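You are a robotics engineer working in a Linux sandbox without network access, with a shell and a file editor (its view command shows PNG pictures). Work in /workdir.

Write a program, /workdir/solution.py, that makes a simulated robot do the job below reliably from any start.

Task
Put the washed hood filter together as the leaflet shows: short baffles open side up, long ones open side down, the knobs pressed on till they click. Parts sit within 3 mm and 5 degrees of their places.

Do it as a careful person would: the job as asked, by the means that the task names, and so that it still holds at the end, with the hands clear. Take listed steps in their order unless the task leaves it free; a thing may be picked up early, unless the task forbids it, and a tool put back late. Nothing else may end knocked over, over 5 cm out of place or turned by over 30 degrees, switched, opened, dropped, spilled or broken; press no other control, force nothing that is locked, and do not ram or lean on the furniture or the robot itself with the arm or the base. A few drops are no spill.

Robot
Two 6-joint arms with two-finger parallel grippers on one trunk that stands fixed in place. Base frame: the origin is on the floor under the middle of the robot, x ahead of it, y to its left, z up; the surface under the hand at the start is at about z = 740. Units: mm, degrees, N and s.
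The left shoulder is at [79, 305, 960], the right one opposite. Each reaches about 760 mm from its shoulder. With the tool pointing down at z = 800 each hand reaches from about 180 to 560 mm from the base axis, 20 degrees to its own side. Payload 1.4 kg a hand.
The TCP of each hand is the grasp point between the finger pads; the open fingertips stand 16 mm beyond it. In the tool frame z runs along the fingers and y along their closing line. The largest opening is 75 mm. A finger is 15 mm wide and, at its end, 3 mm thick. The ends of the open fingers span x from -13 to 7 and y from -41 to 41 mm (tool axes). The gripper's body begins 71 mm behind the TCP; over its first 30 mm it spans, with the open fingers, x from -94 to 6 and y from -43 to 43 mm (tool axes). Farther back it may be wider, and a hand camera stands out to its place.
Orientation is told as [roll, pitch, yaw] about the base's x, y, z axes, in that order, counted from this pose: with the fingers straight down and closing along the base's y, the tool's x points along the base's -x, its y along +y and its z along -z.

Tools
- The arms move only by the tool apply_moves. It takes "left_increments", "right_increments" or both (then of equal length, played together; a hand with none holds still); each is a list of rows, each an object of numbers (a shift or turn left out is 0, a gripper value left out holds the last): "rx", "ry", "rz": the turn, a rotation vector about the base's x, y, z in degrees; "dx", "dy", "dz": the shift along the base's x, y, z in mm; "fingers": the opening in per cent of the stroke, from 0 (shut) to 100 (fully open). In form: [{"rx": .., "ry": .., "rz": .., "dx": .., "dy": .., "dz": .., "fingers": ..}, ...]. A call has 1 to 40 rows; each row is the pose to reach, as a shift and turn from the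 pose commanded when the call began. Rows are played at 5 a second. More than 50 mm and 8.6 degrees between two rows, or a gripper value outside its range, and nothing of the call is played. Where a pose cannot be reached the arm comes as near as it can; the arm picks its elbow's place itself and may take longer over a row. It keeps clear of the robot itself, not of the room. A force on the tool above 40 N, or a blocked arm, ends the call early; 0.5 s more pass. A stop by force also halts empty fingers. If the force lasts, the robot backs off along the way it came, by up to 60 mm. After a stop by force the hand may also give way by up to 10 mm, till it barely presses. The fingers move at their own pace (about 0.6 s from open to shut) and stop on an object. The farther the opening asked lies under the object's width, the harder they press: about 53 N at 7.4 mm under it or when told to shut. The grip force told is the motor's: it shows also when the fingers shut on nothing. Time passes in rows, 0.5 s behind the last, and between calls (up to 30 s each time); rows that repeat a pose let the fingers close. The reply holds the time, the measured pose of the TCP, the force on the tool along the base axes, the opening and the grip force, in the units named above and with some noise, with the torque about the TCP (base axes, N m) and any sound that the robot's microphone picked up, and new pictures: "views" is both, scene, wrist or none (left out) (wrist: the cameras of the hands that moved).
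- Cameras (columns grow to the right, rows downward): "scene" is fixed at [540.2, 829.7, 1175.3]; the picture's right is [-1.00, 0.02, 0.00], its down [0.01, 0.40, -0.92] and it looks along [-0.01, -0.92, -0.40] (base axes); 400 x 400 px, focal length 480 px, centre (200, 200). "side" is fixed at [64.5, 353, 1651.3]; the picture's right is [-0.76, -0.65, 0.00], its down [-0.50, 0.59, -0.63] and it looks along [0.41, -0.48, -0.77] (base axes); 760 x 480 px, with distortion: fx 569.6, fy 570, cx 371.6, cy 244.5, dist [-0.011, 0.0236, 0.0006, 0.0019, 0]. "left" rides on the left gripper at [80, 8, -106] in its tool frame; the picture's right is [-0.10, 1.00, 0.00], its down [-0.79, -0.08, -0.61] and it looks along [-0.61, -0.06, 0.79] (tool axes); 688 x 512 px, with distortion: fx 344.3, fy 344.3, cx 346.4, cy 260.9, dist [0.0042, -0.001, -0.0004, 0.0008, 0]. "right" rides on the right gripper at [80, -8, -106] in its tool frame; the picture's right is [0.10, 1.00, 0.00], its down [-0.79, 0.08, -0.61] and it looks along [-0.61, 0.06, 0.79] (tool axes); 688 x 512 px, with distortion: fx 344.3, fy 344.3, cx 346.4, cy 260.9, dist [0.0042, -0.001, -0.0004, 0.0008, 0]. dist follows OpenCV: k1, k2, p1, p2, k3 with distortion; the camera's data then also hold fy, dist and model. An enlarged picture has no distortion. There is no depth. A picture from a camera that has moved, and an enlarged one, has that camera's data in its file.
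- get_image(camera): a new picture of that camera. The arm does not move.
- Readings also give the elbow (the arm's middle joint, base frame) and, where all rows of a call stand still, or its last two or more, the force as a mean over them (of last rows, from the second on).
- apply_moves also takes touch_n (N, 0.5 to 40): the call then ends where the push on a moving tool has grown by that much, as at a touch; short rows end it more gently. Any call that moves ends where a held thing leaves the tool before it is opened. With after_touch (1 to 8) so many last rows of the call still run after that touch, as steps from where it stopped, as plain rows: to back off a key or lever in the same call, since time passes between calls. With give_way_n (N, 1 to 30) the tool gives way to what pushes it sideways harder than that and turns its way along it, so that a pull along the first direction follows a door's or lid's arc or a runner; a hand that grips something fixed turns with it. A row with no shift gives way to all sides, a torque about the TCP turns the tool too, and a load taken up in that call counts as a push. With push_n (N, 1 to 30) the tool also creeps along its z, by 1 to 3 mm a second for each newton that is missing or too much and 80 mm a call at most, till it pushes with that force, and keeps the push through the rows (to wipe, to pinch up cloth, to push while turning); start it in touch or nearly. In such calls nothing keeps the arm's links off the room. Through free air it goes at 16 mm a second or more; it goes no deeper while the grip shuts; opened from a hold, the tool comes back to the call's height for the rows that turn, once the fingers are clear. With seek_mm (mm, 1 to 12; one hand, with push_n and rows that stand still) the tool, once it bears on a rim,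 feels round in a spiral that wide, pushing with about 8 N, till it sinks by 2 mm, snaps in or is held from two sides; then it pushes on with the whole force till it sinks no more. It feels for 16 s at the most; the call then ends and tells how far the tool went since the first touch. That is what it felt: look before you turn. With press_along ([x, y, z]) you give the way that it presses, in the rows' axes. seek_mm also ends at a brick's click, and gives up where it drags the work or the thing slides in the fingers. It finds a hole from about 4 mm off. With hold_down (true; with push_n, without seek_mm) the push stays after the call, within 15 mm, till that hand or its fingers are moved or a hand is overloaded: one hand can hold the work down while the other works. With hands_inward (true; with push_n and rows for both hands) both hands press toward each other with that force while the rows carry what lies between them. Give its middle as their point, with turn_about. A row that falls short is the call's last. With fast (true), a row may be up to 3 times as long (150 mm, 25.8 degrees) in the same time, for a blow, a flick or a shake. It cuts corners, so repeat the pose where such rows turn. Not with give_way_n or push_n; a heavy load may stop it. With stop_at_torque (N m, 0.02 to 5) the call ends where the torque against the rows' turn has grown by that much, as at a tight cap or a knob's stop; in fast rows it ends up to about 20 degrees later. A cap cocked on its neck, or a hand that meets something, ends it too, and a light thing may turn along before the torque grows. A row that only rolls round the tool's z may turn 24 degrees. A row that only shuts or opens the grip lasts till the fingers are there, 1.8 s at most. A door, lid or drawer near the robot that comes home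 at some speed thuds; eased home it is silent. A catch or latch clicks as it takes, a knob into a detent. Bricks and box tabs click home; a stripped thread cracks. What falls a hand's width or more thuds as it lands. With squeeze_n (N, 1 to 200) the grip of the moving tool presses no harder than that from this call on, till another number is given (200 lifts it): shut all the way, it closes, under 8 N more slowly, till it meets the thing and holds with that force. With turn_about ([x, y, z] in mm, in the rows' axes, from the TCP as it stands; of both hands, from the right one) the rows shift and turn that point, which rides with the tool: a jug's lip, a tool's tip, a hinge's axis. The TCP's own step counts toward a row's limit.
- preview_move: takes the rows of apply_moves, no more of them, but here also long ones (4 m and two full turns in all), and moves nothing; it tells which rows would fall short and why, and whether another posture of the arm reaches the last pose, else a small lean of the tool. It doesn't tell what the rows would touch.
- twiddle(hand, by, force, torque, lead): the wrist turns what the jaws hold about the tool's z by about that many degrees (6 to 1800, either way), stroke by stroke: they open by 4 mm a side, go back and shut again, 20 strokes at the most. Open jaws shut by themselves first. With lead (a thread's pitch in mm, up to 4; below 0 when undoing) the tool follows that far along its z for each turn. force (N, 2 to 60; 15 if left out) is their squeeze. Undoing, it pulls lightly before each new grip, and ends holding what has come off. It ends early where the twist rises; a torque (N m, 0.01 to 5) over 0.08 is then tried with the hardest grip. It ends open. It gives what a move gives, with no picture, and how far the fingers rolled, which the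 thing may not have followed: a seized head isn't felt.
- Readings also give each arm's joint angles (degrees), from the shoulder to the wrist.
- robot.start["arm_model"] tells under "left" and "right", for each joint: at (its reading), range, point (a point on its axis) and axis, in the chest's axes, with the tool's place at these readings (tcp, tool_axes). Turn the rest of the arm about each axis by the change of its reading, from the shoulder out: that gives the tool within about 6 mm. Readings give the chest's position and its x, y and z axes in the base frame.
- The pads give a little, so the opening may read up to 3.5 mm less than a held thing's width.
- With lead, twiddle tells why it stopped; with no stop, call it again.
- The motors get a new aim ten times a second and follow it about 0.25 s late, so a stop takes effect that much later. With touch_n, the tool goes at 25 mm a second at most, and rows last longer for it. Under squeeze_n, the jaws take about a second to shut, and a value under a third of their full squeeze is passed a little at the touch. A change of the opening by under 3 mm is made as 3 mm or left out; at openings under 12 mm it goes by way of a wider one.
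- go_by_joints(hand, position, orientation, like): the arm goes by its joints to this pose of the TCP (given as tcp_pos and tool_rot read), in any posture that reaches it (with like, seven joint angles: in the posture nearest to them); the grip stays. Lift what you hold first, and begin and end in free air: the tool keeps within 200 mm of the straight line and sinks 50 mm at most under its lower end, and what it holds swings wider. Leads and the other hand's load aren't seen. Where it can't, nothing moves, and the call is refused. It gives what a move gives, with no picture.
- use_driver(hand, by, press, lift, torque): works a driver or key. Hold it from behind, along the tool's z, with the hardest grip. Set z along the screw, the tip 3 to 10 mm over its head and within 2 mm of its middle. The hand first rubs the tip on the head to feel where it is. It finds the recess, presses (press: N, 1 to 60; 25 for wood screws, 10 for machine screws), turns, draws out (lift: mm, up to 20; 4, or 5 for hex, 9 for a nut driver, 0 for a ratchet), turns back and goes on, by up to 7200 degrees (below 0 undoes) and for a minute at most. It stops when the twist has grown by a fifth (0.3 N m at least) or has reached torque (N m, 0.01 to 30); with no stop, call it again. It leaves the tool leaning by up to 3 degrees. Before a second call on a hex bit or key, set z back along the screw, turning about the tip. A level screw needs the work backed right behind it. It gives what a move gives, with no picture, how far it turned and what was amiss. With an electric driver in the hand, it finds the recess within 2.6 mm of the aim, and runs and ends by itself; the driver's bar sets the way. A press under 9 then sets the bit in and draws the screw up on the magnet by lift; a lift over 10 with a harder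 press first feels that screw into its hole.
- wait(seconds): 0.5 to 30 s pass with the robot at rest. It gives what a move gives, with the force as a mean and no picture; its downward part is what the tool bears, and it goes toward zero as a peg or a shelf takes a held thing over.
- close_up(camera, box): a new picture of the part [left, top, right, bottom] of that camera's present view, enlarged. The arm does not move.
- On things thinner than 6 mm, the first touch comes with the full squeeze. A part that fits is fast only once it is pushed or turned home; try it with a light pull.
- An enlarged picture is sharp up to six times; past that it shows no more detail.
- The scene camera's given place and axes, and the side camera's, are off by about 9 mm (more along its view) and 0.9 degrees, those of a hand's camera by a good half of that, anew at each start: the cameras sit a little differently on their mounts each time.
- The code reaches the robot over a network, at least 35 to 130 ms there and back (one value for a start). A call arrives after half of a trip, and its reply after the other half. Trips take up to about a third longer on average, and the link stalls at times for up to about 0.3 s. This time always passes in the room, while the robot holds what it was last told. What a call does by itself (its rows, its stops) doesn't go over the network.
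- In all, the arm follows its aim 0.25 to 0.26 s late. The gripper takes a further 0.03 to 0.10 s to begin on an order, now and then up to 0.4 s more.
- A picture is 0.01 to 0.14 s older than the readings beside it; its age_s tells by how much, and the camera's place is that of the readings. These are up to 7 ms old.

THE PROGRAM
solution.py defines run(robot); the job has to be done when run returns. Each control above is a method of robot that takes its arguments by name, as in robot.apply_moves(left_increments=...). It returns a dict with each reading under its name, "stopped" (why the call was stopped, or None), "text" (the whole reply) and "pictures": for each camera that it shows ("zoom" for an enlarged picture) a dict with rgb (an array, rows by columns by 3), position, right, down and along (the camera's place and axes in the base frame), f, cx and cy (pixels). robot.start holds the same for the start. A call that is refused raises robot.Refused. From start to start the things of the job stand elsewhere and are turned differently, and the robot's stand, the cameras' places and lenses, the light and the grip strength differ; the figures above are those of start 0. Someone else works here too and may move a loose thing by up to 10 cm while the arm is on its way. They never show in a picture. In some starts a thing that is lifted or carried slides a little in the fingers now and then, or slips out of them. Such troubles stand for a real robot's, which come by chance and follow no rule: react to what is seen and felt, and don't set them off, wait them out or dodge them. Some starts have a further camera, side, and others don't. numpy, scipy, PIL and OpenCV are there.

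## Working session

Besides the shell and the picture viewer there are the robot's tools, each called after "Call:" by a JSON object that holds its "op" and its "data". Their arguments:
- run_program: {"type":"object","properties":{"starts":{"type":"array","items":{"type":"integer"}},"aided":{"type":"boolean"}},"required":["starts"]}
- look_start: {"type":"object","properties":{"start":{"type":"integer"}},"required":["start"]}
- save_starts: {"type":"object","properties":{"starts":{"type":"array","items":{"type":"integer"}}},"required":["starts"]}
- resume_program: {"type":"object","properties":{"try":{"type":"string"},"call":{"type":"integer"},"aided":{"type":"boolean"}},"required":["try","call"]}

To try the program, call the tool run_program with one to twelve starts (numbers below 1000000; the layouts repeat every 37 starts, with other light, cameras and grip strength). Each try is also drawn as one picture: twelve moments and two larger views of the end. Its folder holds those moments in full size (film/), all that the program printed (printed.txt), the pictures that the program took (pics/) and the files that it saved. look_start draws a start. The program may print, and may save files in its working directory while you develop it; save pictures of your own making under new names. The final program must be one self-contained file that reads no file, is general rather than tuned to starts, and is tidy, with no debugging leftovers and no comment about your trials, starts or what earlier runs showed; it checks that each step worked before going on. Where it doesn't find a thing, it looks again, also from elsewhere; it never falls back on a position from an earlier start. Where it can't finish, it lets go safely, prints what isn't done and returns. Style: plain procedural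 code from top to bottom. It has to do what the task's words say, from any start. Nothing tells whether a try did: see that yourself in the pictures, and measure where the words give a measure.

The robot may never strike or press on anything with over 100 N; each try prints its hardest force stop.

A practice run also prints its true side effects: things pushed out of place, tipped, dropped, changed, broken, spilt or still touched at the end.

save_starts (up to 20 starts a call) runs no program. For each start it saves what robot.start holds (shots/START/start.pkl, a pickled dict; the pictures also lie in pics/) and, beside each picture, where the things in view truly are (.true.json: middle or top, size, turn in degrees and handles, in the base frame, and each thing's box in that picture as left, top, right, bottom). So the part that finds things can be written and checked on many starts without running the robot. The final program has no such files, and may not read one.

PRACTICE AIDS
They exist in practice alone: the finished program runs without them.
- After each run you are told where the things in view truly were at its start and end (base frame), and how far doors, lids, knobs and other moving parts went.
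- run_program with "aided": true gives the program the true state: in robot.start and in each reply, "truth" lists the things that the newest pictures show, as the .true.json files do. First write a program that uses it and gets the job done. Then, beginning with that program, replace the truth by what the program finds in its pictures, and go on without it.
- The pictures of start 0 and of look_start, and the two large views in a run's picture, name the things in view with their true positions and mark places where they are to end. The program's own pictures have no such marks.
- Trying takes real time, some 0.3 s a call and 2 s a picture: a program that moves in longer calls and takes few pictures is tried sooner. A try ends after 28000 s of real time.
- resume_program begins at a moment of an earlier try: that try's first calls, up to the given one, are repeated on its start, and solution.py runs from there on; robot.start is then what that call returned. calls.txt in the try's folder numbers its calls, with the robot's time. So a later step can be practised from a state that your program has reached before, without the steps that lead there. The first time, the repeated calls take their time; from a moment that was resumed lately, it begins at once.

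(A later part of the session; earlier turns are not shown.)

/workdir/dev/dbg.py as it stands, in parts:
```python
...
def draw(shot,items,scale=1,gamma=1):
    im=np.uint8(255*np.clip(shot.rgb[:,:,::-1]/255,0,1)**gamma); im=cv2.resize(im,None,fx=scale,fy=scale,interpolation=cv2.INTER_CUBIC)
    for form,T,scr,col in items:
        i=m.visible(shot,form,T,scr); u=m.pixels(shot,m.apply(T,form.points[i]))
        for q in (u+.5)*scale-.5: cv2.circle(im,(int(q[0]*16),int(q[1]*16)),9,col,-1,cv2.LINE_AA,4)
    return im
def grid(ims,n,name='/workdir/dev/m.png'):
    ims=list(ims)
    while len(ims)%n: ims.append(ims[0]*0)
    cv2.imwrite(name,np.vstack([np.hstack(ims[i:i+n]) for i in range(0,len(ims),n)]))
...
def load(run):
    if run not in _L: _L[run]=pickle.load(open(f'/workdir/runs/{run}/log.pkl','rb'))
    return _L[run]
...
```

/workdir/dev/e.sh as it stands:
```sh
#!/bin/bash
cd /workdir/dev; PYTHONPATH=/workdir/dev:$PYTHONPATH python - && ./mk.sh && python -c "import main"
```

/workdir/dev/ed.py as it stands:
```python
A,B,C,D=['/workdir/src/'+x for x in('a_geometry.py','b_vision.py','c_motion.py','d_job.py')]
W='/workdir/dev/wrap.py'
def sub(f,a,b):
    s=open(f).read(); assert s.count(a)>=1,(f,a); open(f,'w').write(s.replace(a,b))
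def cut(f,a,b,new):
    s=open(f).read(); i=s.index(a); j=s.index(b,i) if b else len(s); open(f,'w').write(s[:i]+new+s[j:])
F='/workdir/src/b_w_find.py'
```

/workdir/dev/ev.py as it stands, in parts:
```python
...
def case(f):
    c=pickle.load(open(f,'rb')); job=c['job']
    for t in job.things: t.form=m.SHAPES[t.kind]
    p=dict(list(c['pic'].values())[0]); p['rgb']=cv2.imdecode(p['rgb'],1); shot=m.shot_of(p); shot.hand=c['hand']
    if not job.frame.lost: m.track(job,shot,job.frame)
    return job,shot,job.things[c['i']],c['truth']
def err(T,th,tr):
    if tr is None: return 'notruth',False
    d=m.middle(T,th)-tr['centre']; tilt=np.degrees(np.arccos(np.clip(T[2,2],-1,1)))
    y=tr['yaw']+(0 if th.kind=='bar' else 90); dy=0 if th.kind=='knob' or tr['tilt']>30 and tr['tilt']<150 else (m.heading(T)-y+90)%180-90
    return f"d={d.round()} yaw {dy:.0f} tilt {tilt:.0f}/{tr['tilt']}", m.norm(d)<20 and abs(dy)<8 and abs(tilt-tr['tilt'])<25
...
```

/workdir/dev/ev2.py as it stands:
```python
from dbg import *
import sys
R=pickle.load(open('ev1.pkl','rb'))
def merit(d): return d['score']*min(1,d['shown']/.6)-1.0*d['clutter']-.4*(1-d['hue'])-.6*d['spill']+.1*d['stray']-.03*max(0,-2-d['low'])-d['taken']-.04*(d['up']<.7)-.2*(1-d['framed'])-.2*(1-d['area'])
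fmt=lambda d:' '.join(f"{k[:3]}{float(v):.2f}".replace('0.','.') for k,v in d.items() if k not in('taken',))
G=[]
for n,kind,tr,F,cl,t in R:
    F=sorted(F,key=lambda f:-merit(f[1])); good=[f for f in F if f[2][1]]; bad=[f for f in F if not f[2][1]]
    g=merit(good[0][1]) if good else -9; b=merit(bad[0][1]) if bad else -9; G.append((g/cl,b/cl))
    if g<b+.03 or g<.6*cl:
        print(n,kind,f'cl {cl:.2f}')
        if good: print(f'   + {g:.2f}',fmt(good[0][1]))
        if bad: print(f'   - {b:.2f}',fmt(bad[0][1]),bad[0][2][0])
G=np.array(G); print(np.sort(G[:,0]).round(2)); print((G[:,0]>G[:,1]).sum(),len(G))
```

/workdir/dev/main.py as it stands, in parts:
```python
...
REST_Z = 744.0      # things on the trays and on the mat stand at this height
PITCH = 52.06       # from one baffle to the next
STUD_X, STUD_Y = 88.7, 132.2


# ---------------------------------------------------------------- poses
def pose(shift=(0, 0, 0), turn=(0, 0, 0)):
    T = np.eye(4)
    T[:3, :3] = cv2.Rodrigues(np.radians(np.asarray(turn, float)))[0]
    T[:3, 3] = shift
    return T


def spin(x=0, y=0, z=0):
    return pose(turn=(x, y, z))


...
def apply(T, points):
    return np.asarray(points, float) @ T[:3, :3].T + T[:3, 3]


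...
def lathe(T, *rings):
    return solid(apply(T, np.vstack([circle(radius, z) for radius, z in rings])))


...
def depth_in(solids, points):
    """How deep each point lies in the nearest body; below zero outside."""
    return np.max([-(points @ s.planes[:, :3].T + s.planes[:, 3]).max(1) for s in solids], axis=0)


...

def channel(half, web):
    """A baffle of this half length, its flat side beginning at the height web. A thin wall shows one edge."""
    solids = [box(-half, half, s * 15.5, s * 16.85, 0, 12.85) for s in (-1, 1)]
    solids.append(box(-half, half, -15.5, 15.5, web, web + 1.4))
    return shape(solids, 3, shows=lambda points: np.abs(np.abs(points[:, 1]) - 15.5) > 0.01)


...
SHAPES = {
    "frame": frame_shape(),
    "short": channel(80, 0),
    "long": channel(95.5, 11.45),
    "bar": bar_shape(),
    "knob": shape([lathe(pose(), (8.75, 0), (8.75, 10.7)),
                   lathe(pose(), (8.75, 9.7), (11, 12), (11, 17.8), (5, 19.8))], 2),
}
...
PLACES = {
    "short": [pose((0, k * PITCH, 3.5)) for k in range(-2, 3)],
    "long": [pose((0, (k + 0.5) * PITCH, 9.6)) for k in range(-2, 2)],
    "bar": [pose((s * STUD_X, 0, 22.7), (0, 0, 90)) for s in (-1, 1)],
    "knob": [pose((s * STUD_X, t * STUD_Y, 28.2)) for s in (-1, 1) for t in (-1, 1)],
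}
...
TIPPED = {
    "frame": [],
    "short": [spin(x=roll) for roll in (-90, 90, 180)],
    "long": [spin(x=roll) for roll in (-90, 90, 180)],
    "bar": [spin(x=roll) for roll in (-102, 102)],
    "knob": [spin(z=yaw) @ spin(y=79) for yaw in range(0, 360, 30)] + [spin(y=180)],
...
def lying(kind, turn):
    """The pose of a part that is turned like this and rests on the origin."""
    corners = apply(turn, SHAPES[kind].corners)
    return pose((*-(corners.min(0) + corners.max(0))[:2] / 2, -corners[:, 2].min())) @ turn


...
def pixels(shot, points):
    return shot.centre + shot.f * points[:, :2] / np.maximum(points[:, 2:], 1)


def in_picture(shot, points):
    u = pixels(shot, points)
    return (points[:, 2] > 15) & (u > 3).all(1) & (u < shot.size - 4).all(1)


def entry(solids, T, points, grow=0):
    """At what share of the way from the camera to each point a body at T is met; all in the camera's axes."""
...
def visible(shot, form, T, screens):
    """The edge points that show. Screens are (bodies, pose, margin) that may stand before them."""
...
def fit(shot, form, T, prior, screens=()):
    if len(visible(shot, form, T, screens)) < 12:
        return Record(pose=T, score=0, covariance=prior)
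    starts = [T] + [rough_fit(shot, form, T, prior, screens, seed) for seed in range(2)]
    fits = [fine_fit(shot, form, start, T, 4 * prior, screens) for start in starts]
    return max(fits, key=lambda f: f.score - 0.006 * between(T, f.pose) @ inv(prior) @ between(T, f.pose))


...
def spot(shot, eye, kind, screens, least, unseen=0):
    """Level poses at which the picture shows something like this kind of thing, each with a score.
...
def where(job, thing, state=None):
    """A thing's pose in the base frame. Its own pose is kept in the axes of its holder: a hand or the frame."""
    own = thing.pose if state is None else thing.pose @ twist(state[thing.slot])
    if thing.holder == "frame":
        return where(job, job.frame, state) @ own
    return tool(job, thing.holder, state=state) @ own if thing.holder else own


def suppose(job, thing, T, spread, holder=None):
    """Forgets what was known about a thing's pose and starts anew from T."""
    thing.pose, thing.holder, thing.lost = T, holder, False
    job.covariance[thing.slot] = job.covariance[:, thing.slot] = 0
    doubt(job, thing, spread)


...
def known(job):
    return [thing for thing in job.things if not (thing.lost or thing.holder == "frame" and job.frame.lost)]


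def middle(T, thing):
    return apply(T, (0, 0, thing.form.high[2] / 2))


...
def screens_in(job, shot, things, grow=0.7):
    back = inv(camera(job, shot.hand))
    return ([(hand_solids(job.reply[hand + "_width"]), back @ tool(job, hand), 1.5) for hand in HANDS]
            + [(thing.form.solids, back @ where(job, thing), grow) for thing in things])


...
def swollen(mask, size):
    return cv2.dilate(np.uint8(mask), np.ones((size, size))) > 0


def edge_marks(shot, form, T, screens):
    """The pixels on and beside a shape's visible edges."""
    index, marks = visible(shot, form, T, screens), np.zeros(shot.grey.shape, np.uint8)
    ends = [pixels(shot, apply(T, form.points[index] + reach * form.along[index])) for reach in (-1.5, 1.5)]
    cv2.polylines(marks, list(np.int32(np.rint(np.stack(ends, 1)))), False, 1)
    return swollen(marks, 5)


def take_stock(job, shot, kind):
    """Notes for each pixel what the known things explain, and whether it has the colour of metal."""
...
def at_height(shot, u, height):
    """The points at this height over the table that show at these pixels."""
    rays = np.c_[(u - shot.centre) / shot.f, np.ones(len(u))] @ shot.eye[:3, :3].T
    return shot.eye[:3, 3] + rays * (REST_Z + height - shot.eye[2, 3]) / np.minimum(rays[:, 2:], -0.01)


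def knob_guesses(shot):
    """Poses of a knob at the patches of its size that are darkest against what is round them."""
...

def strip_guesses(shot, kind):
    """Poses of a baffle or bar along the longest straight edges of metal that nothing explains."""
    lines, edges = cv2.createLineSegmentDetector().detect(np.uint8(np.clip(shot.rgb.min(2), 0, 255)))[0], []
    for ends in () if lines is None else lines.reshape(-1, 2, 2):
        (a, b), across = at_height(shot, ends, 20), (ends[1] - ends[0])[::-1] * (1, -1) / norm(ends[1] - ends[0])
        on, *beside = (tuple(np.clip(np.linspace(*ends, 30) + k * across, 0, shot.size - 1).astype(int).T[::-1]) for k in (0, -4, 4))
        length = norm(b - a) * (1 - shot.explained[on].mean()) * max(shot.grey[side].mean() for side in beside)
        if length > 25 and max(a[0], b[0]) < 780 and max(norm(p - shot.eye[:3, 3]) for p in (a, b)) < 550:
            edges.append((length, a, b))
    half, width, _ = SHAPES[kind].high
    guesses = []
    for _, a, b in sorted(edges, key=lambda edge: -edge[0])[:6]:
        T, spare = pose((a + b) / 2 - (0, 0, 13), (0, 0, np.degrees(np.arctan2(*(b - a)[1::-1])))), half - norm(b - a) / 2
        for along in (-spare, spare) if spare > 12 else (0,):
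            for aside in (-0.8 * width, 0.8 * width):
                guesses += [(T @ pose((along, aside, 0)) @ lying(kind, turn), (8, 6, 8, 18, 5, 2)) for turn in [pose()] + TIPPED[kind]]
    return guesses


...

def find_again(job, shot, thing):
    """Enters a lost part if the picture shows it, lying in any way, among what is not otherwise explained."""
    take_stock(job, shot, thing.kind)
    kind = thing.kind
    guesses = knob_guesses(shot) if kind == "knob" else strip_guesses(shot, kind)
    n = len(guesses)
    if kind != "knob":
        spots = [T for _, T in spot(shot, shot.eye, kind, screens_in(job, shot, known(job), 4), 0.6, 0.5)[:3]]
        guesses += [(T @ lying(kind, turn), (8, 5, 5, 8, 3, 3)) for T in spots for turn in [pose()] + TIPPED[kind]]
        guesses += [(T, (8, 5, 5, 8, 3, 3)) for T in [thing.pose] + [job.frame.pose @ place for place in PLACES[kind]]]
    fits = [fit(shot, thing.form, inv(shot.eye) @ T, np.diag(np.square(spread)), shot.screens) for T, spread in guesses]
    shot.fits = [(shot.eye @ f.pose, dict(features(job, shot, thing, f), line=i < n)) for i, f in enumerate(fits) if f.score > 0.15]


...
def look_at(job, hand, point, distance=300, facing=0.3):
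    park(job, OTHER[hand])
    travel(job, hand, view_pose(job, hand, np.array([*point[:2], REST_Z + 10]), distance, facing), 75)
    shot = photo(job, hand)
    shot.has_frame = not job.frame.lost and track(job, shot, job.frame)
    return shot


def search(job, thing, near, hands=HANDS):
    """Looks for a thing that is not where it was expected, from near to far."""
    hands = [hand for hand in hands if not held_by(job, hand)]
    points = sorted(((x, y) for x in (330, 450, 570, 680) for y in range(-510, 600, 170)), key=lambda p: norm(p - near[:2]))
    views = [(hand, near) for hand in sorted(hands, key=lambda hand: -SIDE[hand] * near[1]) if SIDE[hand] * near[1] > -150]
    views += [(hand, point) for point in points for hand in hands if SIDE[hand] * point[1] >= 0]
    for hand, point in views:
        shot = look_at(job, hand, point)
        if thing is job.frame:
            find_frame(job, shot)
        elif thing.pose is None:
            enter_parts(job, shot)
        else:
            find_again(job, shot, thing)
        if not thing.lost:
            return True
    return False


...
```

```bash
cd /workdir/dev; python - <<'X'
s=open('ev2.py').read().split('\n')
s[3]='''def merit(d,kind):
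    shown=d['area']*d['framed']; v=d['score']*min(1,.25+shown*.85)-.03*max(0,-2-d['low'])-d['taken']-.04*(d['up']<.7)
    if kind=='knob': return v+.5*min(d['dark'],.4)-.15
    if kind!='bar': v-=.1*abs(d['hollow'])*np.clip((d['shade']-.08)/.04*-np.sign(d['hollow']),0,1)
    return v-d['clutter']-.3*(1-d['hue'])-.6*d['spill']+.1*d['stray']'''
s='\n'.join(s).replace('merit(f[1])','merit(f[1],kind)').replace('merit(good[0][1])','merit(good[0][1],kind)').replace('merit(bad[0][1])','merit(bad[0][1],kind)').replace("('taken',)","('taken','line','old','shown')")
open('ev2.py','w').write(s)
X
python ev2.py
```

```text
011_start5_472 knob cl 0.64
   - 0.86 sha.00 dar.45 hol-1.00 sco.81 low-.51 up1.00 are1.00 fra1.00 hue.77 clu.08 spi.00 str.07 d=[ 37. -27.  -0.] yaw 0 tilt 2/0
013_start7_732 knob cl 0.80
   - 0.39 sha.00 dar.13 hol-1.00 sco.52 low12.74 up.38 are.87 fra1.00 hue1.00 clu.25 spi.00 str.00 d=[ -74. -118.   18.] yaw 0 tilt 68/88
017_start12_366 knob cl 0.78
   + 0.54 sha.00 dar.22 hol.10 sco.62 low22.66 up.41 are1.00 fra1.00 hue.99 clu.20 spi.00 str.02
   - 0.58 sha.00 dar.25 hol.05 sco.64 low31.20 up.40 are1.00 fra1.00 hue.99 clu.21 spi.00 str.01 d=[-13.  12.  15.] yaw 0 tilt 66/77
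017_start12_369 knob cl 0.68
   + 0.46 sha.00 dar.15 hol.15 sco.58 low15.85 up.20 are1.00 fra1.00 hue1.00 clu.19 spi.00 str.00
   - 0.48 sha.00 dar.22 hol.03 sco.56 low31.37 up.26 are1.00 fra1.00 hue.98 clu.22 spi.00 str.00 d=[-23.   6.  14.] yaw 0 tilt 75/77
017_start12_374 knob cl 0.80
   + 0.46 sha.00 dar.11 hol.03 sco.60 low3.28 up.25 are1.00 fra1.00 hue.99 clu.15 spi.00 str.00
   - 0.47 sha.00 dar.06 hol.92 sco.75 low1.23 up.40 are.70 fra1.00 hue1.00 clu.18 spi.00 str.00 d=[119. 132. -15.] yaw 0 tilt 66/77
017_start12_380 knob cl 0.81
   - 0.43 sha.00 dar.38 hol.86 sco.45 low9.34 up-.25 are.85 fra1.00 hue1.00 clu.17 spi.00 str.00 d=[101. 177.  -6.] yaw 0 tilt 105/77
017_start12_383 knob cl 0.71
   - 0.20 sha.00 dar.36 hol-.72 sco.33 low14.04 up.04 are.99 fra.46 hue1.00 clu.12 spi.00 str.00 d=[-2. 72. -3.] yaw 0 tilt 88/77
017_start14_195 long cl 0.65
   - 0.56 sha.03 dar-.56 hol-1.00 sco.78 low-1.18 up1.00 are.98 fra.88 hue1.00 clu.05 spi.00 str.97 d=[ 11.   2. -13.] yaw 0 tilt 5/38
017_start14_200 long cl 0.67
   + 0.45 sha.14 dar-.19 hol-.41 sco.68 low3.30 up.97 are.88 fra.74 hue.85 clu.05 spi.00 str.40
   - 0.47 sha.01 dar-.34 hol.22 sco.67 low6.17 up.62 are.94 fra.66 hue.90 clu.01 spi.00 str.50 d=[-14.  18.  11.] yaw 0 tilt 52/38
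017_start14_204 long cl 0.67
   + 0.54 sha.03 dar-1.06 hol-.03 sco.62 low.05 up.68 are1.00 fra1.00 hue.99 clu.01 spi.20 str.89
   - 0.68 sha.03 dar-.97 hol.18 sco.66 low-1.12 up-.79 are1.00 fra1.00 hue.99 clu.01 spi.00 str.90 d=[-1.  2.  2.] yaw 0 tilt 142/38
017_start14_333 long cl 0.67
   - 0.56 sha1.16 dar-.30 hol.44 sco.65 low1.65 up-.96 are.90 fra1.00 hue.85 clu.04 spi.01 str.39 d=[0. 8. 1.] yaw 0 tilt 165/44
017_start19_449 knob cl 0.74
   + 0.46 sha.00 dar.34 hol-.59 sco.49 low19.05 up.27 are1.00 fra1.00 hue1.00 clu.13 spi.00 str.00
   - 0.61 sha.00 dar.34 hol.65 sco.63 low11.23 up-.05 are.93 fra1.00 hue1.00 clu.21 spi.00 str.00 d=[ 5.  0. -6.] yaw 0 tilt 93/54
[-14.01 -13.8  -13.41 -12.69 -11.28 -11.07   0.58   0.61   0.62   0.65   0.66   0.67   0.68   0.69   0.71   0.77   0.8    0.83   0.84   0.86   0.86   0.86   0.89   0.89
   0.89   0.92   0.92   0.93   0.93   0.94   0.96   0.96   0.96   0.96   0.97   0.98   0.98   0.99   0.99   0.99   1.     1.01   1.01   1.02   1.02   1.02   1.03   1.04
   1.04   1.05   1.05   1.06   1.08   1.08   1.08   1.09   1.09   1.09   1.11   1.11   1.13   1.13   1.13   1.14   1.14   1.15   1.17   1.17   1.18   1.23   1.24   1.25
   1.26   1.29   1.32]
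63 75
```

```bash
cd /workdir/dev; ./e.sh <<'X'
from ed import *
cut(F,"def strip_guesses(",None,'''def edge_guesses(shot, kind):
    """Poses of a baffle or bar along the longest straight edges of metal that nothing explains."""
    def mean_along(image, ends):
        u = np.clip(np.linspace(*ends, 30), 0, shot.size - 1).astype(int)
        return image[u[:, 1], u[:, 0]].mean()

    lines, edges = cv2.createLineSegmentDetector().detect(np.uint8(np.clip(shot.rgb.min(2), 0, 255)))[0], []
    for ends in () if lines is None else lines.reshape(-1, 2, 2):
        (a, b), across = at_height(shot, ends, 20), (ends[1] - ends[0])[::-1] * (4, -4) / norm(ends[1] - ends[0])
        grey = max(mean_along(shot.grey, ends + across), mean_along(shot.grey, ends - across))
        length = norm(b - a) * grey * (1 - mean_along(shot.explained, ends))
        if length > 25 and max(a[0], b[0]) < 780 and max(norm(p - shot.eye[:3, 3]) for p in (a, b)) < 550:
            edges.append((length, a, b))
    half, width, _ = SHAPES[kind].high
    guesses = []
    for _, a, b in sorted(edges, key=lambda edge: -edge[0])[:6]:
        T = pose((a + b) / 2 - (0, 0, 13), (0, 0, np.degrees(np.arctan2(*(b - a)[1::-1]))))
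        spare = half - norm(b - a) / 2
        guesses += [(T @ pose((along, side * width, 0)) @ lying(kind, turn), (8, 6, 8, 18, 5, 2))
                    for along in ((-spare, spare) if spare > 12 else (0,))
                    for side in (-0.8, 0.8) for turn in [pose()] + TIPPED[kind]]
    return guesses


def wrong_shading(shot, kind, T):
    """From 0 to 1: a baffle's flat side is evenly lit, whereas its hollow side darkens toward the walls."""
    if kind not in WEB:
        return 0
    web = apply(T, [(x, y, WEB[kind] + 0.7) for y in range(-12, 13, 3) for x in range(-64, 65, 8)])
    u = tuple(np.clip(pixels(shot, web), 0, shot.size - 1).astype(int).T[::-1])
    seen = (in_picture(shot, web) & (web[:, 2] < shot.depth[u])).reshape(9, -1).all(0)
    if not seen.any():
        return 0.5
    light, eye = shot.light[u].reshape(9, -1)[:, seen], inv(T)[1:3, 3]
    hollow = eye[1] / norm(eye) * (1 if kind == "short" else -1)
    return abs(hollow) * np.clip((0.08 - np.ptp(np.median(light - light.mean(0), 1))) / 0.04 * np.sign(hollow), 0, 1)


def merit(job, shot, thing, found):
    """How well a fit explains the picture: by its edges, and by what lies within and round its outline."""
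    T, form = shot.eye @ found.pose, thing.form
    u = np.clip(pixels(shot, apply(found.pose, form.corners)), 0, shot.size - 1).astype(int)[:, ::-1]
    part = tuple(slice(max(low - 9, 0), high + 10) for low, high in zip(u.min(0), u.max(0)))
    depth = entry(form.solids, found.pose, shot.rays[part].reshape(-1, 3)).reshape(shot.depth[part].shape)
    inside = depth < shot.depth[part]
    around = swollen(inside, 9 if thing.kind == "knob" else 15) & ~swollen(inside, 4)
    others = [middle(where(job, other), other) for other in known(job) if other is not job.frame]
    if not around.any() or any(norm(middle(T, thing) - other) < 14 for other in others):
        return 0
    shown = inside.sum() / np.isfinite(depth).sum() * in_picture(shot, apply(found.pose, form.points)).mean()
    sunk = max(0, REST_Z - 3 - apply(T, form.corners)[:, 2].min())
    value = found.score * min(1, 0.25 + 0.85 * shown) - 0.03 * sunk - 0.04 * (T[2, 2] < 0.7)
    if thing.kind == "knob":
        darker = np.percentile(shot.light[part][around], 25) - np.percentile(shot.light[part][inside], 75)
        return value + 0.5 * min(darker, 0.4) - 0.15
    plain = ~swollen(~inside, 5) & ~edge_marks(shot, form, found.pose, shot.screens)[part]
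    value -= (shot.lines[part][plain].sum() + 2) / (plain.sum() + 20) + 0.3 * (1 - shot.grey[part][inside].mean())
    value += 0.1 * shot.stray[part][inside].mean() - 0.6 * shot.stray[part][around].mean()
    return value - 0.1 * wrong_shading(shot, thing.kind, found.pose)


def try_pose(job, shot, thing, T, prior):
    found = fit(shot, thing.form, inv(shot.eye) @ T, prior, shot.screens)
    return Record(pose=shot.eye @ found.pose, covariance=found.covariance,
                  merit=merit(job, shot, thing, found) / job.arms[shot.hand].clarity)


def candidates(job, shot, thing):
    """The different poses at which the picture may show a lost part, the likeliest first."""
    kind, best = thing.kind, []
    take_stock(job, shot, kind)
    if kind == "knob":
        guesses = knob_guesses(shot)
    else:
        spots = [T for _, T in spot(shot, shot.eye, kind, screens_in(job, shot, known(job), 4), 0.6, 0.5)[:3]]
        level = [T @ lying(kind, turn) for T in spots for turn in [pose()] + TIPPED[kind]]
        level += [thing.pose] + [job.frame.pose @ place for place in PLACES[kind]]
        guesses = edge_guesses(shot, kind) + [(T, (8, 5, 5, 8, 3, 3)) for T in level]
    tried = [try_pose(job, shot, thing, T, np.diag(np.square(spread))) for T, spread in guesses]
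    for found in sorted(tried, key=lambda found: -found.merit):
        if found.merit > 0.45 and all(norm(middle(found.pose, thing) - middle(other.pose, thing)) > 6
                                      or found.pose[:3, 2] @ other.pose[:3, 2] < 0.97 for other in best):
            best.append(found)
    return best[:10]


def find_again(job, thing, looks):
    """Enters a lost part at the pose that two pictures, each with its candidates, bear out best."""
    leeway, best = np.diag(np.square([2.5, 2.5, 2.5, 1, 0.7, 0.7])), 2 * 0.62
    for (_, options), (shot, _) in (looks, looks[::-1]):
        for found in options:
            checked = try_pose(job, shot, thing, found.pose, 4 * found.covariance + leeway)
            if found.merit + checked.merit > best:
                best = found.merit + checked.merit
                suppose(job, thing, checked.pose, (4, 4, 3, 4, 2.5, 2))
''')
sub(A,'''    "short": channel(80, 0),
    "long": channel(95.5, 11.45),''','''    "short": channel(80, WEB["short"]),
    "long": channel(95.5, WEB["long"]),''')
sub(A,"STUD_X, STUD_Y = 88.7, 132.2\n","STUD_X, STUD_Y = 88.7, 132.2\nWEB = {\"short\": 0, \"long\": 11.45}   # the height at which a baffle's flat side begins\n")
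sub(A,"def channel(half, web):\n    \"\"\"A baffle of this half length, its flat side beginning at the height web. A thin wall shows one edge.\"\"\"","def channel(half, web):\n    \"\"\"A baffle of this half length. A thin wall shows one edge.\"\"\"")
sub(D,'''        else:
            find_again(job, shot, thing)
''','''        else:
            look_twice(job, shot, thing)
''')
sub(D,"def search(job, thing, near",'''def look_twice(job, shot, thing):
    """Where the picture may show a lost part, looks at that spot from another side, too."""
    options = candidates(job, shot, thing)
    if options:
        x, y, _ = middle(options[0].pose, thing)
        second = look_at(job, shot.hand, (x, y + (60 if y > shot.eye[1, 3] else -60)), 260, 0)
        find_again(job, thing, [(shot, options), (second, candidates(job, second, thing))])


def search(job, thing, near''')
X
cat > ev5.py <<'X'
from ev import *
def one(p):
    a,b=p.split(','); b=a.rsplit('_',1)[0]+'_'+b; looks=[]; t0=time.time()
    for f in(a,b):
        job,shot,th,tr=case(f'cases/{f}.pkl'); looks.append((shot,m.candidates(job,shot,th)))
    S=m.suppose; got=[]; TP=m.try_pose; R=[]
    m.try_pose=lambda *a:R.append(TP(*a)) or R[-1]
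    m.find_again(job,th,looks); m.try_pose=TP
    o=f"{p} {'lost' if th.lost else err(th.pose,th,tr)} {time.time()-t0:.0f}s"
    for f,c in sorted(zip(looks[0][1]+looks[1][1],R),key=lambda x:-x[0].merit-x[1].merit)[:3]: o+=f"\n     {f.merit:.2f}+{c.merit:.2f} {err(c.pose,th,tr)[0]}"
    return o
if __name__=='__main__':
    import multiprocessing as mp
    with mp.Pool(2) as P: print('\n'.join(P.map(one,sys.argv[1:],1)))
X
python ev5.py 016_start10_36,38 017_start10_38,40 017_start12_366,369 017_start12_366,374 017_start14_195,204 017_start14_195,208 017_start14_328,333 017_start19_446,449 013_start0_670,674 017_start12_380,383
```

```text
016_start10_36,38 ('d=[-2. -1.  1.] yaw -0 tilt 7/7', np.True_) 25s
     0.99+0.83 d=[-2. -1.  1.] yaw -0 tilt 7/7
     0.75+0.61 d=[13. 14.  1.] yaw -1 tilt 5/7
     0.85+0.51 d=[  5.  -1. -13.] yaw -0 tilt 12/7
017_start10_38,40 ('d=[ 0. -0. -1.] yaw 1 tilt 6/4', np.True_) 26s
     1.06+1.03 d=[ 0. -0. -1.] yaw 1 tilt 6/4
     0.84+0.60 d=[  0. -13. -16.] yaw 0 tilt 20/4
     0.53+0.79 d=[  6.  -3. -15.] yaw 1 tilt 168/4
017_start12_366,369 ('d=[116. 129. -12.] yaw 0 tilt 57/77', np.False_) 18s
     0.71+0.96 d=[116. 129. -12.] yaw 0 tilt 57/77
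     0.66+0.70 d=[-16.   4.   9.] yaw 0 tilt 77/77
     0.66+0.64 d=[-3.  2.  2.] yaw 0 tilt 78/77
017_start12_366,374 ('d=[-11.   6.  13.] yaw 0 tilt 76/77', np.True_) 22s
     0.66+0.59 d=[-11.   6.  13.] yaw 0 tilt 76/77
     0.67+0.54 d=[-4.  2.  3.] yaw 0 tilt 74/77
     0.65+0.55 d=[119. 126. -15.] yaw 0 tilt 12/77
017_start14_195,204 ('d=[ 2.  1. -3.] yaw 0 tilt 145/38', np.False_) 37s
     1.02+0.79 d=[ 2.  1. -3.] yaw 0 tilt 145/38
     0.48+0.91 d=[-5.  4.  9.] yaw 0 tilt 17/38
     0.46+0.78 d=[ 3.  6. 11.] yaw 0 tilt 162/38
017_start14_195,208 ('d=[0. 3. 5.] yaw 0 tilt 14/38', np.True_) 35s
     0.89+0.96 d=[0. 3. 5.] yaw 0 tilt 14/38
     0.91+0.05 d=[ 13.   2. -14.] yaw 0 tilt 2/38
     0.85+0.00 d=[5. 4. 6.] yaw 0 tilt 165/38
017_start14_328,333 ('d=[11.  4.  3.] yaw 0 tilt 134/44', np.False_) 35s
     0.73+0.82 d=[11.  4.  3.] yaw 0 tilt 134/44
     0.70+0.76 d=[-4.  6. -0.] yaw 0 tilt 15/44
     0.83+0.00 d=[ 7.  4. -4.] yaw 0 tilt 164/44
017_start19_446,449 ('d=[ 2.  0. -3.] yaw 0 tilt 54/54', np.True_) 22s
     0.93+0.98 d=[ 2.  0. -3.] yaw 0 tilt 54/54
     0.72+0.79 d=[-18.  10.  22.] yaw 0 tilt 56/54
     0.74+0.74 d=[-19.  -1.  16.] yaw 0 tilt 47/54
013_start0_670,674 ('d=[ 5. -5. -7.] yaw 0 tilt 108/103', np.True_) 35s
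     0.61+0.65 d=[ 5. -5. -7.] yaw 0 tilt 108/103
     0.50+0.50 d=[-12.   1.  10.] yaw 0 tilt 3/103
     0.48+0.43 d=[-13.   5.   8.] yaw 0 tilt 9/103
017_start12_380,383 lost 20s
     0.47+0.56 d=[105. 124. -10.] yaw 0 tilt 98/77
     0.55+0.48 d=[106. 180. -12.] yaw 0 tilt 104/77
     0.45+0.52 d=[108.  76. -15.] yaw 0 tilt 176/77
```

```bash
cd /workdir/dev; cat > ev6.py <<'X'
from ev import *
ims=[]
for f in('017_start14_195','017_start14_204','017_start14_208'):
    job,shot,th,tr=case(f'cases/{f}.pkl'); m.take_stock(job,shot,'long'); R=[]
    for roll in(-38,38):
        T=m.pose(tr['centre'],(0,0,tr['yaw']+90))@m.spin(x=roll)@m.pose((0,0,-6.4)); r=m.try_pose(job,shot,th,T,np.diag(np.square([4,3,3,3,2,2]))); R.append(r); print(f,roll,round(r.merit,2),err(r.pose,th,tr))
    r=max(R,key=lambda r:r.merit); im=draw(shot,[(th.form,m.inv(shot.eye)@r.pose,shot.screens,(0,255,0))],2,1); u=m.pixels(shot,m.apply(m.inv(shot.eye),[tr['centre']]))[0]
    ims.append(cv2.getRectSubPix(im,(500,500),tuple(map(float,2*u)))[::-1,::-1])
job,shot,th,tr=case('cases/017_start12_369.pkl'); c=m.candidates(job,shot,th); print([(round(r.merit,2),err(r.pose,th,tr)[0]) for r in c[:4]])
T=m.pose(tr['centre']+(116,129,-12))@m.spin(y=57)@m.pose((0,0,-10)); r=m.try_pose(job,shot,th,T,np.eye(6)*9); print(r.merit)
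im=draw(shot,[(th.form,m.inv(shot.eye)@x.pose,shot.screens,(0,255,0)) for x in(r,c[0])],2,1); ims.append(im[100:600,200:700][::-1,::-1])
grid(ims,4)
X
python ev6.py
```

```text
017_start14_195 -38 0.96 ('d=[-3. -2.  1.] yaw 0 tilt 29/38', np.True_)
017_start14_195 38 1.0 ('d=[ 4.  1. -3.] yaw 0 tilt 35/38', np.True_)
017_start14_204 -38 0.31 ('d=[ 4. -2.  6.] yaw 0 tilt 40/38', np.True_)
017_start14_204 38 1.1 ('d=[-1.  2.  2.] yaw 0 tilt 38/38', np.True_)
017_start14_208 -38 0.37 ('d=[ 3. -5.  7.] yaw 0 tilt 48/38', np.True_)
017_start14_208 38 1.09 ('d=[-1.  6.  5.] yaw 0 tilt 39/38', np.True_)
[(np.float64(0.71), 'd=[-23.   6.  14.] yaw 0 tilt 75/77'), (np.float64(0.69), 'd=[-19.   5.  11.] yaw 0 tilt 29/77'), (np.float64(0.66), 'd=[ 0. -1. -2.] yaw 0 tilt 78/77'), (np.float64(0.64), 'd=[-3. -1. -3.] yaw 0 tilt 16/77')]
0.6520956463518242
```

View /workdir/dev/m.png

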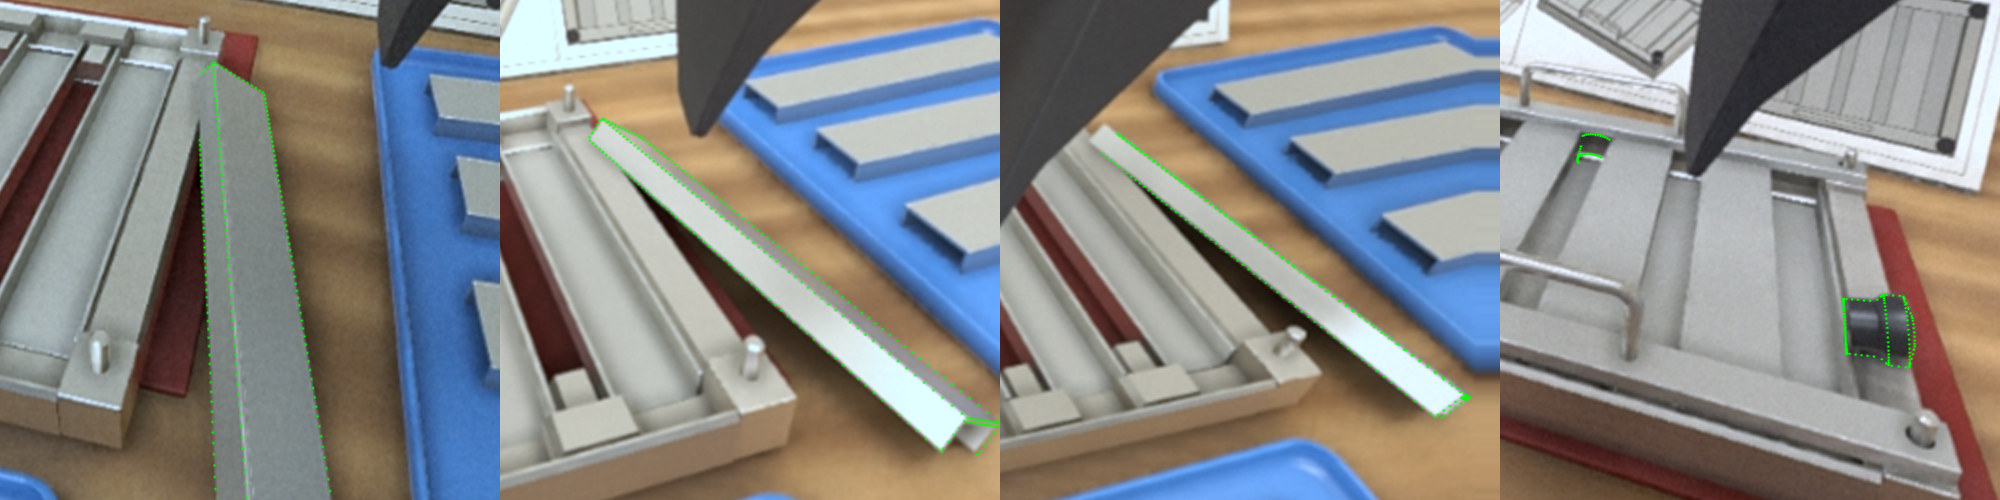

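```bash
cd /workdir/dev; ./e.sh <<'X'
from ed import *
sub(F,"def merit(job,",'''def contact(job, thing, T):
    """How deep a part at T sinks into the table or the known things; below zero, how far it is clear of them."""
    corners = apply(T, thing.form.corners)
    depths = [REST_Z - corners[:, 2].min()]
    for other in known(job):
        P = where(job, other)
        depths += [depth_in(other.form.solids, apply(inv(P), corners)).max(),
                   depth_in(thing.form.solids, apply(inv(T) @ P, other.form.points[::2])).max()]
    return max(depths)


def merit(job,''')
sub(F,'''    sunk = max(0, REST_Z - 3 - apply(T, form.corners)[:, 2].min())
    value = found.score * min(1, 0.25 + 0.85 * shown) - 0.03 * sunk - 0.04 * (T[2, 2] < 0.7)
''','''    adrift = max(0, abs(contact(job, thing, T) + 1) - 4)
    value = found.score * min(1, 0.15 + 0.95 * shown) - 0.025 * adrift - 0.04 * (T[2, 2] < 0.7)
''')
cut(F,"def candidates(","def find_again(",'''def distinct(thing, tried, count):
    """The best of the tried poses that differ from each other."""
    best = []
    for found in sorted(tried, key=lambda found: -found.merit):
        if found.merit > 0.45 and all(norm(middle(found.pose, thing) - middle(other.pose, thing)) > 6
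                                      or found.pose[:3, 2] @ other.pose[:3, 2] < 0.97 for other in best):
            best.append(found)
    return best[:count]


def candidates(job, shot, thing):
    """The poses at which the picture may show a lost part, the likeliest first."""
    def attempt(guesses):
        return [try_pose(job, shot, thing, T, np.diag(np.square(spread))) for T, spread in guesses]

    kind, centre = thing.kind, pose(middle(pose(), thing))
    take_stock(job, shot, kind)
    if kind == "knob":
        return distinct(thing, attempt(knob_guesses(shot)), 10)
    spots = [T for _, T in spot(shot, shot.eye, kind, screens_in(job, shot, known(job), 4), 0.6, 0.5)[:3]]
    level = [T @ lying(kind, turn) for T in spots for turn in [pose()] + TIPPED[kind]]
    level += [thing.pose] + [job.frame.pose @ place for place in PLACES[kind]]
    tried = attempt(edge_guesses(shot, kind) + [(T, (8, 5, 5, 8, 3, 3)) for T in level])
    tried += attempt((found.pose @ centre @ spin(x=roll) @ inv(centre), (8, 6, 6, 8, 4, 2))
                     for found in distinct(thing, tried, 3) for roll in range(30, 360, 30))
    return distinct(thing, tried, 10)


''')
X
python ev5.py 017_start12_366,369 017_start12_366,374 017_start14_195,204 017_start14_195,208 017_start14_328,333 017_start19_446,449 013_start0_670,674 017_start12_380,383
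```

```text
017_start12_366,369 ('d=[116. 129. -12.] yaw 0 tilt 57/77', np.False_) 16s
     0.68+0.89 d=[116. 129. -12.] yaw 0 tilt 57/77
     0.66+0.64 d=[-3.  2.  2.] yaw 0 tilt 78/77
     0.70+0.58 d=[-5. -0.  0.] yaw 0 tilt 64/77
017_start12_366,374 lost 20s
     0.67+0.54 d=[-4.  2.  3.] yaw 0 tilt 74/77
     0.56+0.64 d=[-3.  3.  3.] yaw 0 tilt 72/77
     0.68+0.47 d=[98. 76. -8.] yaw 0 tilt 174/77
017_start14_195,204 ('d=[-1.  2.  2.] yaw 0 tilt 38/38', np.True_) 33s
     1.03+1.10 d=[-1.  2.  2.] yaw 0 tilt 38/38
     0.64+0.55 d=[49. 12. -3.] yaw 0 tilt 145/38
     0.61+0.58 d=[42. 12.  5.] yaw 0 tilt 40/38
017_start14_195,208 ('d=[-1.  6.  4.] yaw 0 tilt 39/38', np.True_) 30s
     1.03+1.09 d=[-1.  6.  4.] yaw 0 tilt 39/38
     1.30+0.00 d=[-3. -1.  4.] yaw 0 tilt 40/38
     1.24+0.00 d=[-4. -1.  4.] yaw 0 tilt 140/38
017_start14_328,333 ('d=[-5. 10.  9.] yaw 0 tilt 42/44', np.True_) 31s
     1.24+1.16 d=[-5. 10.  9.] yaw 0 tilt 42/44
     0.83+0.85 d=[ 7.  4. -4.] yaw 0 tilt 164/44
     0.79+0.86 d=[ 7.  4. -5.] yaw 0 tilt 164/44
017_start19_446,449 ('d=[ 2.  0. -3.] yaw 0 tilt 54/54', np.True_) 17s
     0.90+0.99 d=[ 2.  0. -3.] yaw 0 tilt 54/54
     0.72+0.57 d=[ 98.  54. -13.] yaw 0 tilt 94/54
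     0.66+0.62 d=[ 98.  55. -12.] yaw 0 tilt 174/54
013_start0_670,674 ('d=[ 5. -5. -7.] yaw 0 tilt 108/103', np.True_) 37s
     0.61+0.64 d=[ 5. -5. -7.] yaw 0 tilt 108/103
     0.57+0.55 d=[-6.  6.  2.] yaw 0 tilt 117/103
     0.52+0.50 d=[-32.   2.   9.] yaw 0 tilt 85/103
017_start12_380,383 lost 15s
     0.52+0.44 d=[106. 180. -12.] yaw 0 tilt 104/77
     0.45+0.49 d=[108.  76. -15.] yaw 0 tilt 176/77
     0.45+0.40 d=[108. 176.  -9.] yaw 0 tilt 80/77
```

```bash
cd /workdir/dev; cat > ev6.py <<'X'
from ev import *
ims=[]; looks=[]
for f in('017_start12_366','017_start12_369'):
    job,shot,th,tr=case(f'cases/{f}.pkl'); looks.append((shot,m.candidates(job,shot,th)))
for f in looks[0][1][:6]:
  for r,shot in((f,looks[0][0]),(m.try_pose(job,looks[1][0],th,f.pose,4*f.covariance+np.diag(np.square([2.5,2.5,2.5,1,.7,.7]))),looks[1][0])):
    im=draw(shot,[(th.form,m.inv(shot.eye)@r.pose,shot.screens,(0,255,0))],4,1); u=m.pixels(shot,m.apply(m.inv(shot.eye),[m.middle(r.pose,th)]))[0]
    c=cv2.getRectSubPix(im,(260,260),tuple(map(float,4*u)))[::-1,::-1].copy(); cv2.putText(c,f"{r.merit:.2f} c{m.contact(job,th,r.pose):.1f}",(3,16),0,.6,(0,255,255),2); ims.append(c)
grid(ims,6)
X
python ev6.py
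```

```text
(no output)
```

View /workdir/dev/m.png

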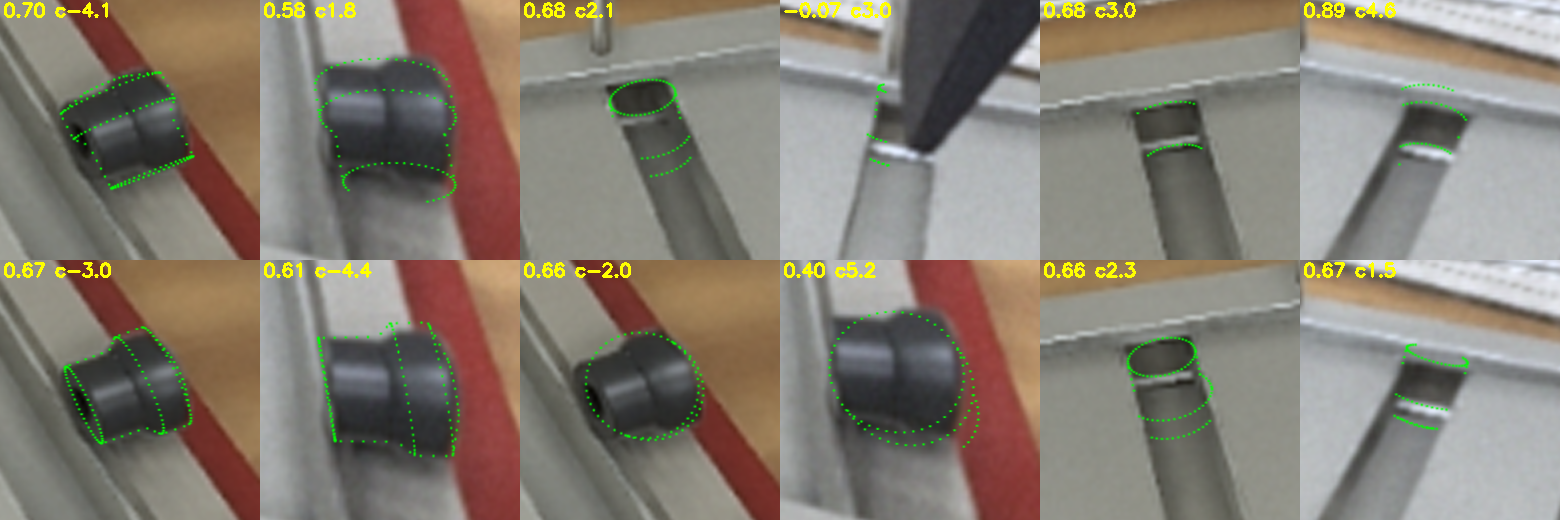

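```bash
cd /workdir/dev; ./e.sh <<'X'
from ed import *
sub(A,"lathe(pose(), (8.75, 9.7), (11, 12), (11, 17.8), (5, 19.8))","lathe(pose(), (8.75, 9.7), (10.3, 11.2), (11, 13), (11, 17.8), (5, 19.8))")
sub(F,"    shown = inside.sum() / np.isfinite(depth).sum() * in_picture(shot, apply(found.pose, form.points)).mean()\n","""    shown = len(visible(shot, form, found.pose, shot.screens)) / (len(visible(shot, form, found.pose, [])) + 1)
    shown *= in_picture(shot, apply(found.pose, form.points)).mean()
""")
sub(F,"min(1, 0.15 + 0.95 * shown)","min(1, 0.1 + 1.1 * shown)")
sub(F,"""    depth = entry(form.solids, found.pose, shot.rays[part].reshape(-1, 3)).reshape(shot.depth[part].shape)
    inside = depth < shot.depth[part]
""","""    scene = shot.depth[part]
    inside = entry(form.solids, found.pose, shot.rays[part].reshape(-1, 3)).reshape(scene.shape) < scene
""")
X
python ev5.py 017_start12_366,369 017_start12_366,374 017_start19_446,449 013_start0_670,674 017_start12_380,383 017_start12_369,377
cat > ev1.py <<'X'
from ev import *
def one(f):
    job,shot,th,tr=case(f); t0=time.time(); C=m.candidates(job,shot,th)
    return os.path.basename(f)[:-4],th.kind,[(round(c.merit,2),*err(c.pose,th,tr)) for c in C],time.time()-t0
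if __name__=='__main__':
    import multiprocessing as mp
    fs=sorted(sum([glob.glob(f'cases/{p}.pkl') for p in sys.argv[1:] or ['*']],[])); C=[pickle.load(open(f,'rb')) for f in fs]
    fs=[f for i,(f,c) in enumerate(zip(fs,C)) if c['why']=='drop' or not c['truth'] or c['truth']['tilt'] or i%5==0 or sys.argv[1:]]; print(len(fs))
    with mp.Pool(2) as P: R=P.map(one,fs,1)
    for n,k,C,t in R:
        if not C or not C[0][2] or C[0][0]<.75: print(n,k,' | '.join(f"{a} {b}" for a,b,c in C[:2]))
    print(np.sort([C[0][0] for n,k,C,t in R if C and C[0][2]]),np.mean([r[-1] for r in R]))
X
```

```text
017_start12_366,369 ('d=[ 1. -1. -2.] yaw 0 tilt 77/77', np.True_) 11s
     0.77+0.78 d=[ 1. -1. -2.] yaw 0 tilt 77/77
     0.61+0.73 d=[ 96. 125. -10.] yaw 0 tilt 169/77
     0.61+0.64 d=[ 96. 127.  -2.] yaw 0 tilt 15/77
017_start12_366,374 ('d=[-2.  1.  1.] yaw 0 tilt 74/77', np.True_) 14s
     0.77+0.69 d=[-2.  1.  1.] yaw 0 tilt 74/77
     0.46+0.73 d=[-10.  10.  12.] yaw 0 tilt 76/77
     0.49+0.55 d=[ 95. 129.   7.] yaw 0 tilt 31/77
017_start19_446,449 ('d=[ 6. -1. -7.] yaw 0 tilt 108/54', np.False_) 12s
     0.95+0.79 d=[ 6. -1. -7.] yaw 0 tilt 108/54
     0.66+0.79 d=[ 94.  55. -10.] yaw 0 tilt 174/54
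     0.67+0.55 d=[94. 55. -9.] yaw 0 tilt 174/54
013_start0_670,674 ('d=[-1. -1.  1.] yaw 0 tilt 108/103', np.True_) 29s
     0.66+0.64 d=[-1. -1.  1.] yaw 0 tilt 108/103
     0.57+0.55 d=[-6.  6.  2.] yaw 0 tilt 117/103
     0.52+0.53 d=[ 5. -5. -7.] yaw 0 tilt 108/103
017_start12_380,383 lost 11s
     0.52+0.52 d=[106. 175. -10.] yaw 0 tilt 67/77
017_start12_369,377 ('d=[-2. -0.  1.] yaw 0 tilt 77/77', np.True_) 12s
     0.78+0.95 d=[-2. -0.  1.] yaw 0 tilt 77/77
     0.67+0.54 d=[104. 126. -13.] yaw 0 tilt 168/77
     0.65+0.48 d=[103. 126.  -6.] yaw 0 tilt 85/77
```

```bash
cd /workdir/dev; (python ev1.py > /tmp/ev1.out 2>&1 &) ; sleep 570; cat /tmp/ev1.out
```

```text
72
011_start5_472 knob 1.33 d=[ 37. -27.  -0.] yaw 0 tilt 2/0 | 0.9 d=[ 37. -28.   2.] yaw 0 tilt 87/0
013_start0_547 bar 0.66 d=[  7.   3. -10.] yaw 1 tilt 4/3 | 0.53 d=[ -5.   1. -24.] yaw -0 tilt 177/3
013_start0_670 bar 0.57 d=[-8.  5.  4.] yaw 0 tilt 117/103 | 0.52 d=[ 4. -6. -5.] yaw 0 tilt 107/103
013_start0_674 bar 0.66 d=[-0. -0. -0.] yaw 0 tilt 108/103 | 0.52 d=[-31.   2.   8.] yaw 0 tilt 84/103
013_start7_732 knob 
017_start12_374 knob 0.69 d=[-2.  1.  1.] yaw 0 tilt 75/77 | 0.51 d=[-8.  3.  6.] yaw 0 tilt 105/77
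017_start12_380 knob 0.52 d=[100. 176.  -3.] yaw 0 tilt 67/77
017_start12_383 knob 
017_start14_200 long 0.81 d=[33. 16.  6.] yaw 0 tilt 140/38 | 0.7 d=[31. 18.  6.] yaw 0 tilt 44/38
017_start14_204 long 1.02 d=[-1.  2.  2.] yaw 0 tilt 142/38 | 0.83 d=[4. 9. 3.] yaw 0 tilt 50/38
017_start14_333 long 1.15 d=[-8. 18. 17.] yaw 0 tilt 42/44 | 1.05 d=[-7. 16. 15.] yaw 0 tilt 138/44
017_start19_446 knob 0.95 d=[ 2. -2. -4.] yaw 0 tilt 101/54 | 0.94 d=[-2. -0. -0.] yaw 0 tilt 59/54
017_start2_232 long 1.11 d=[-1.  3.  5.] yaw 4 tilt 161/17 | 1.02 d=[ 3.  0. -2.] yaw 3 tilt 26/17
[0.57 0.66 0.66 0.69 0.77 0.77 0.78 0.86 0.89 0.9  0.92 0.93 0.93 0.94 0.94 0.95 0.96 0.97 0.97 0.97 0.97 0.98 0.98 0.98 0.99 0.99 0.99 0.99 1.01 1.02 1.03 1.03 1.04
 1.05 1.05 1.05 1.06 1.07 1.07 1.07 1.08 1.08 1.08 1.09 1.09 1.1  1.11 1.12 1.13 1.14 1.15 1.16 1.17 1.17 1.19 1.23 1.24 1.24 1.25 1.26 1.29 1.3  1.32] 13.116735567649206
```

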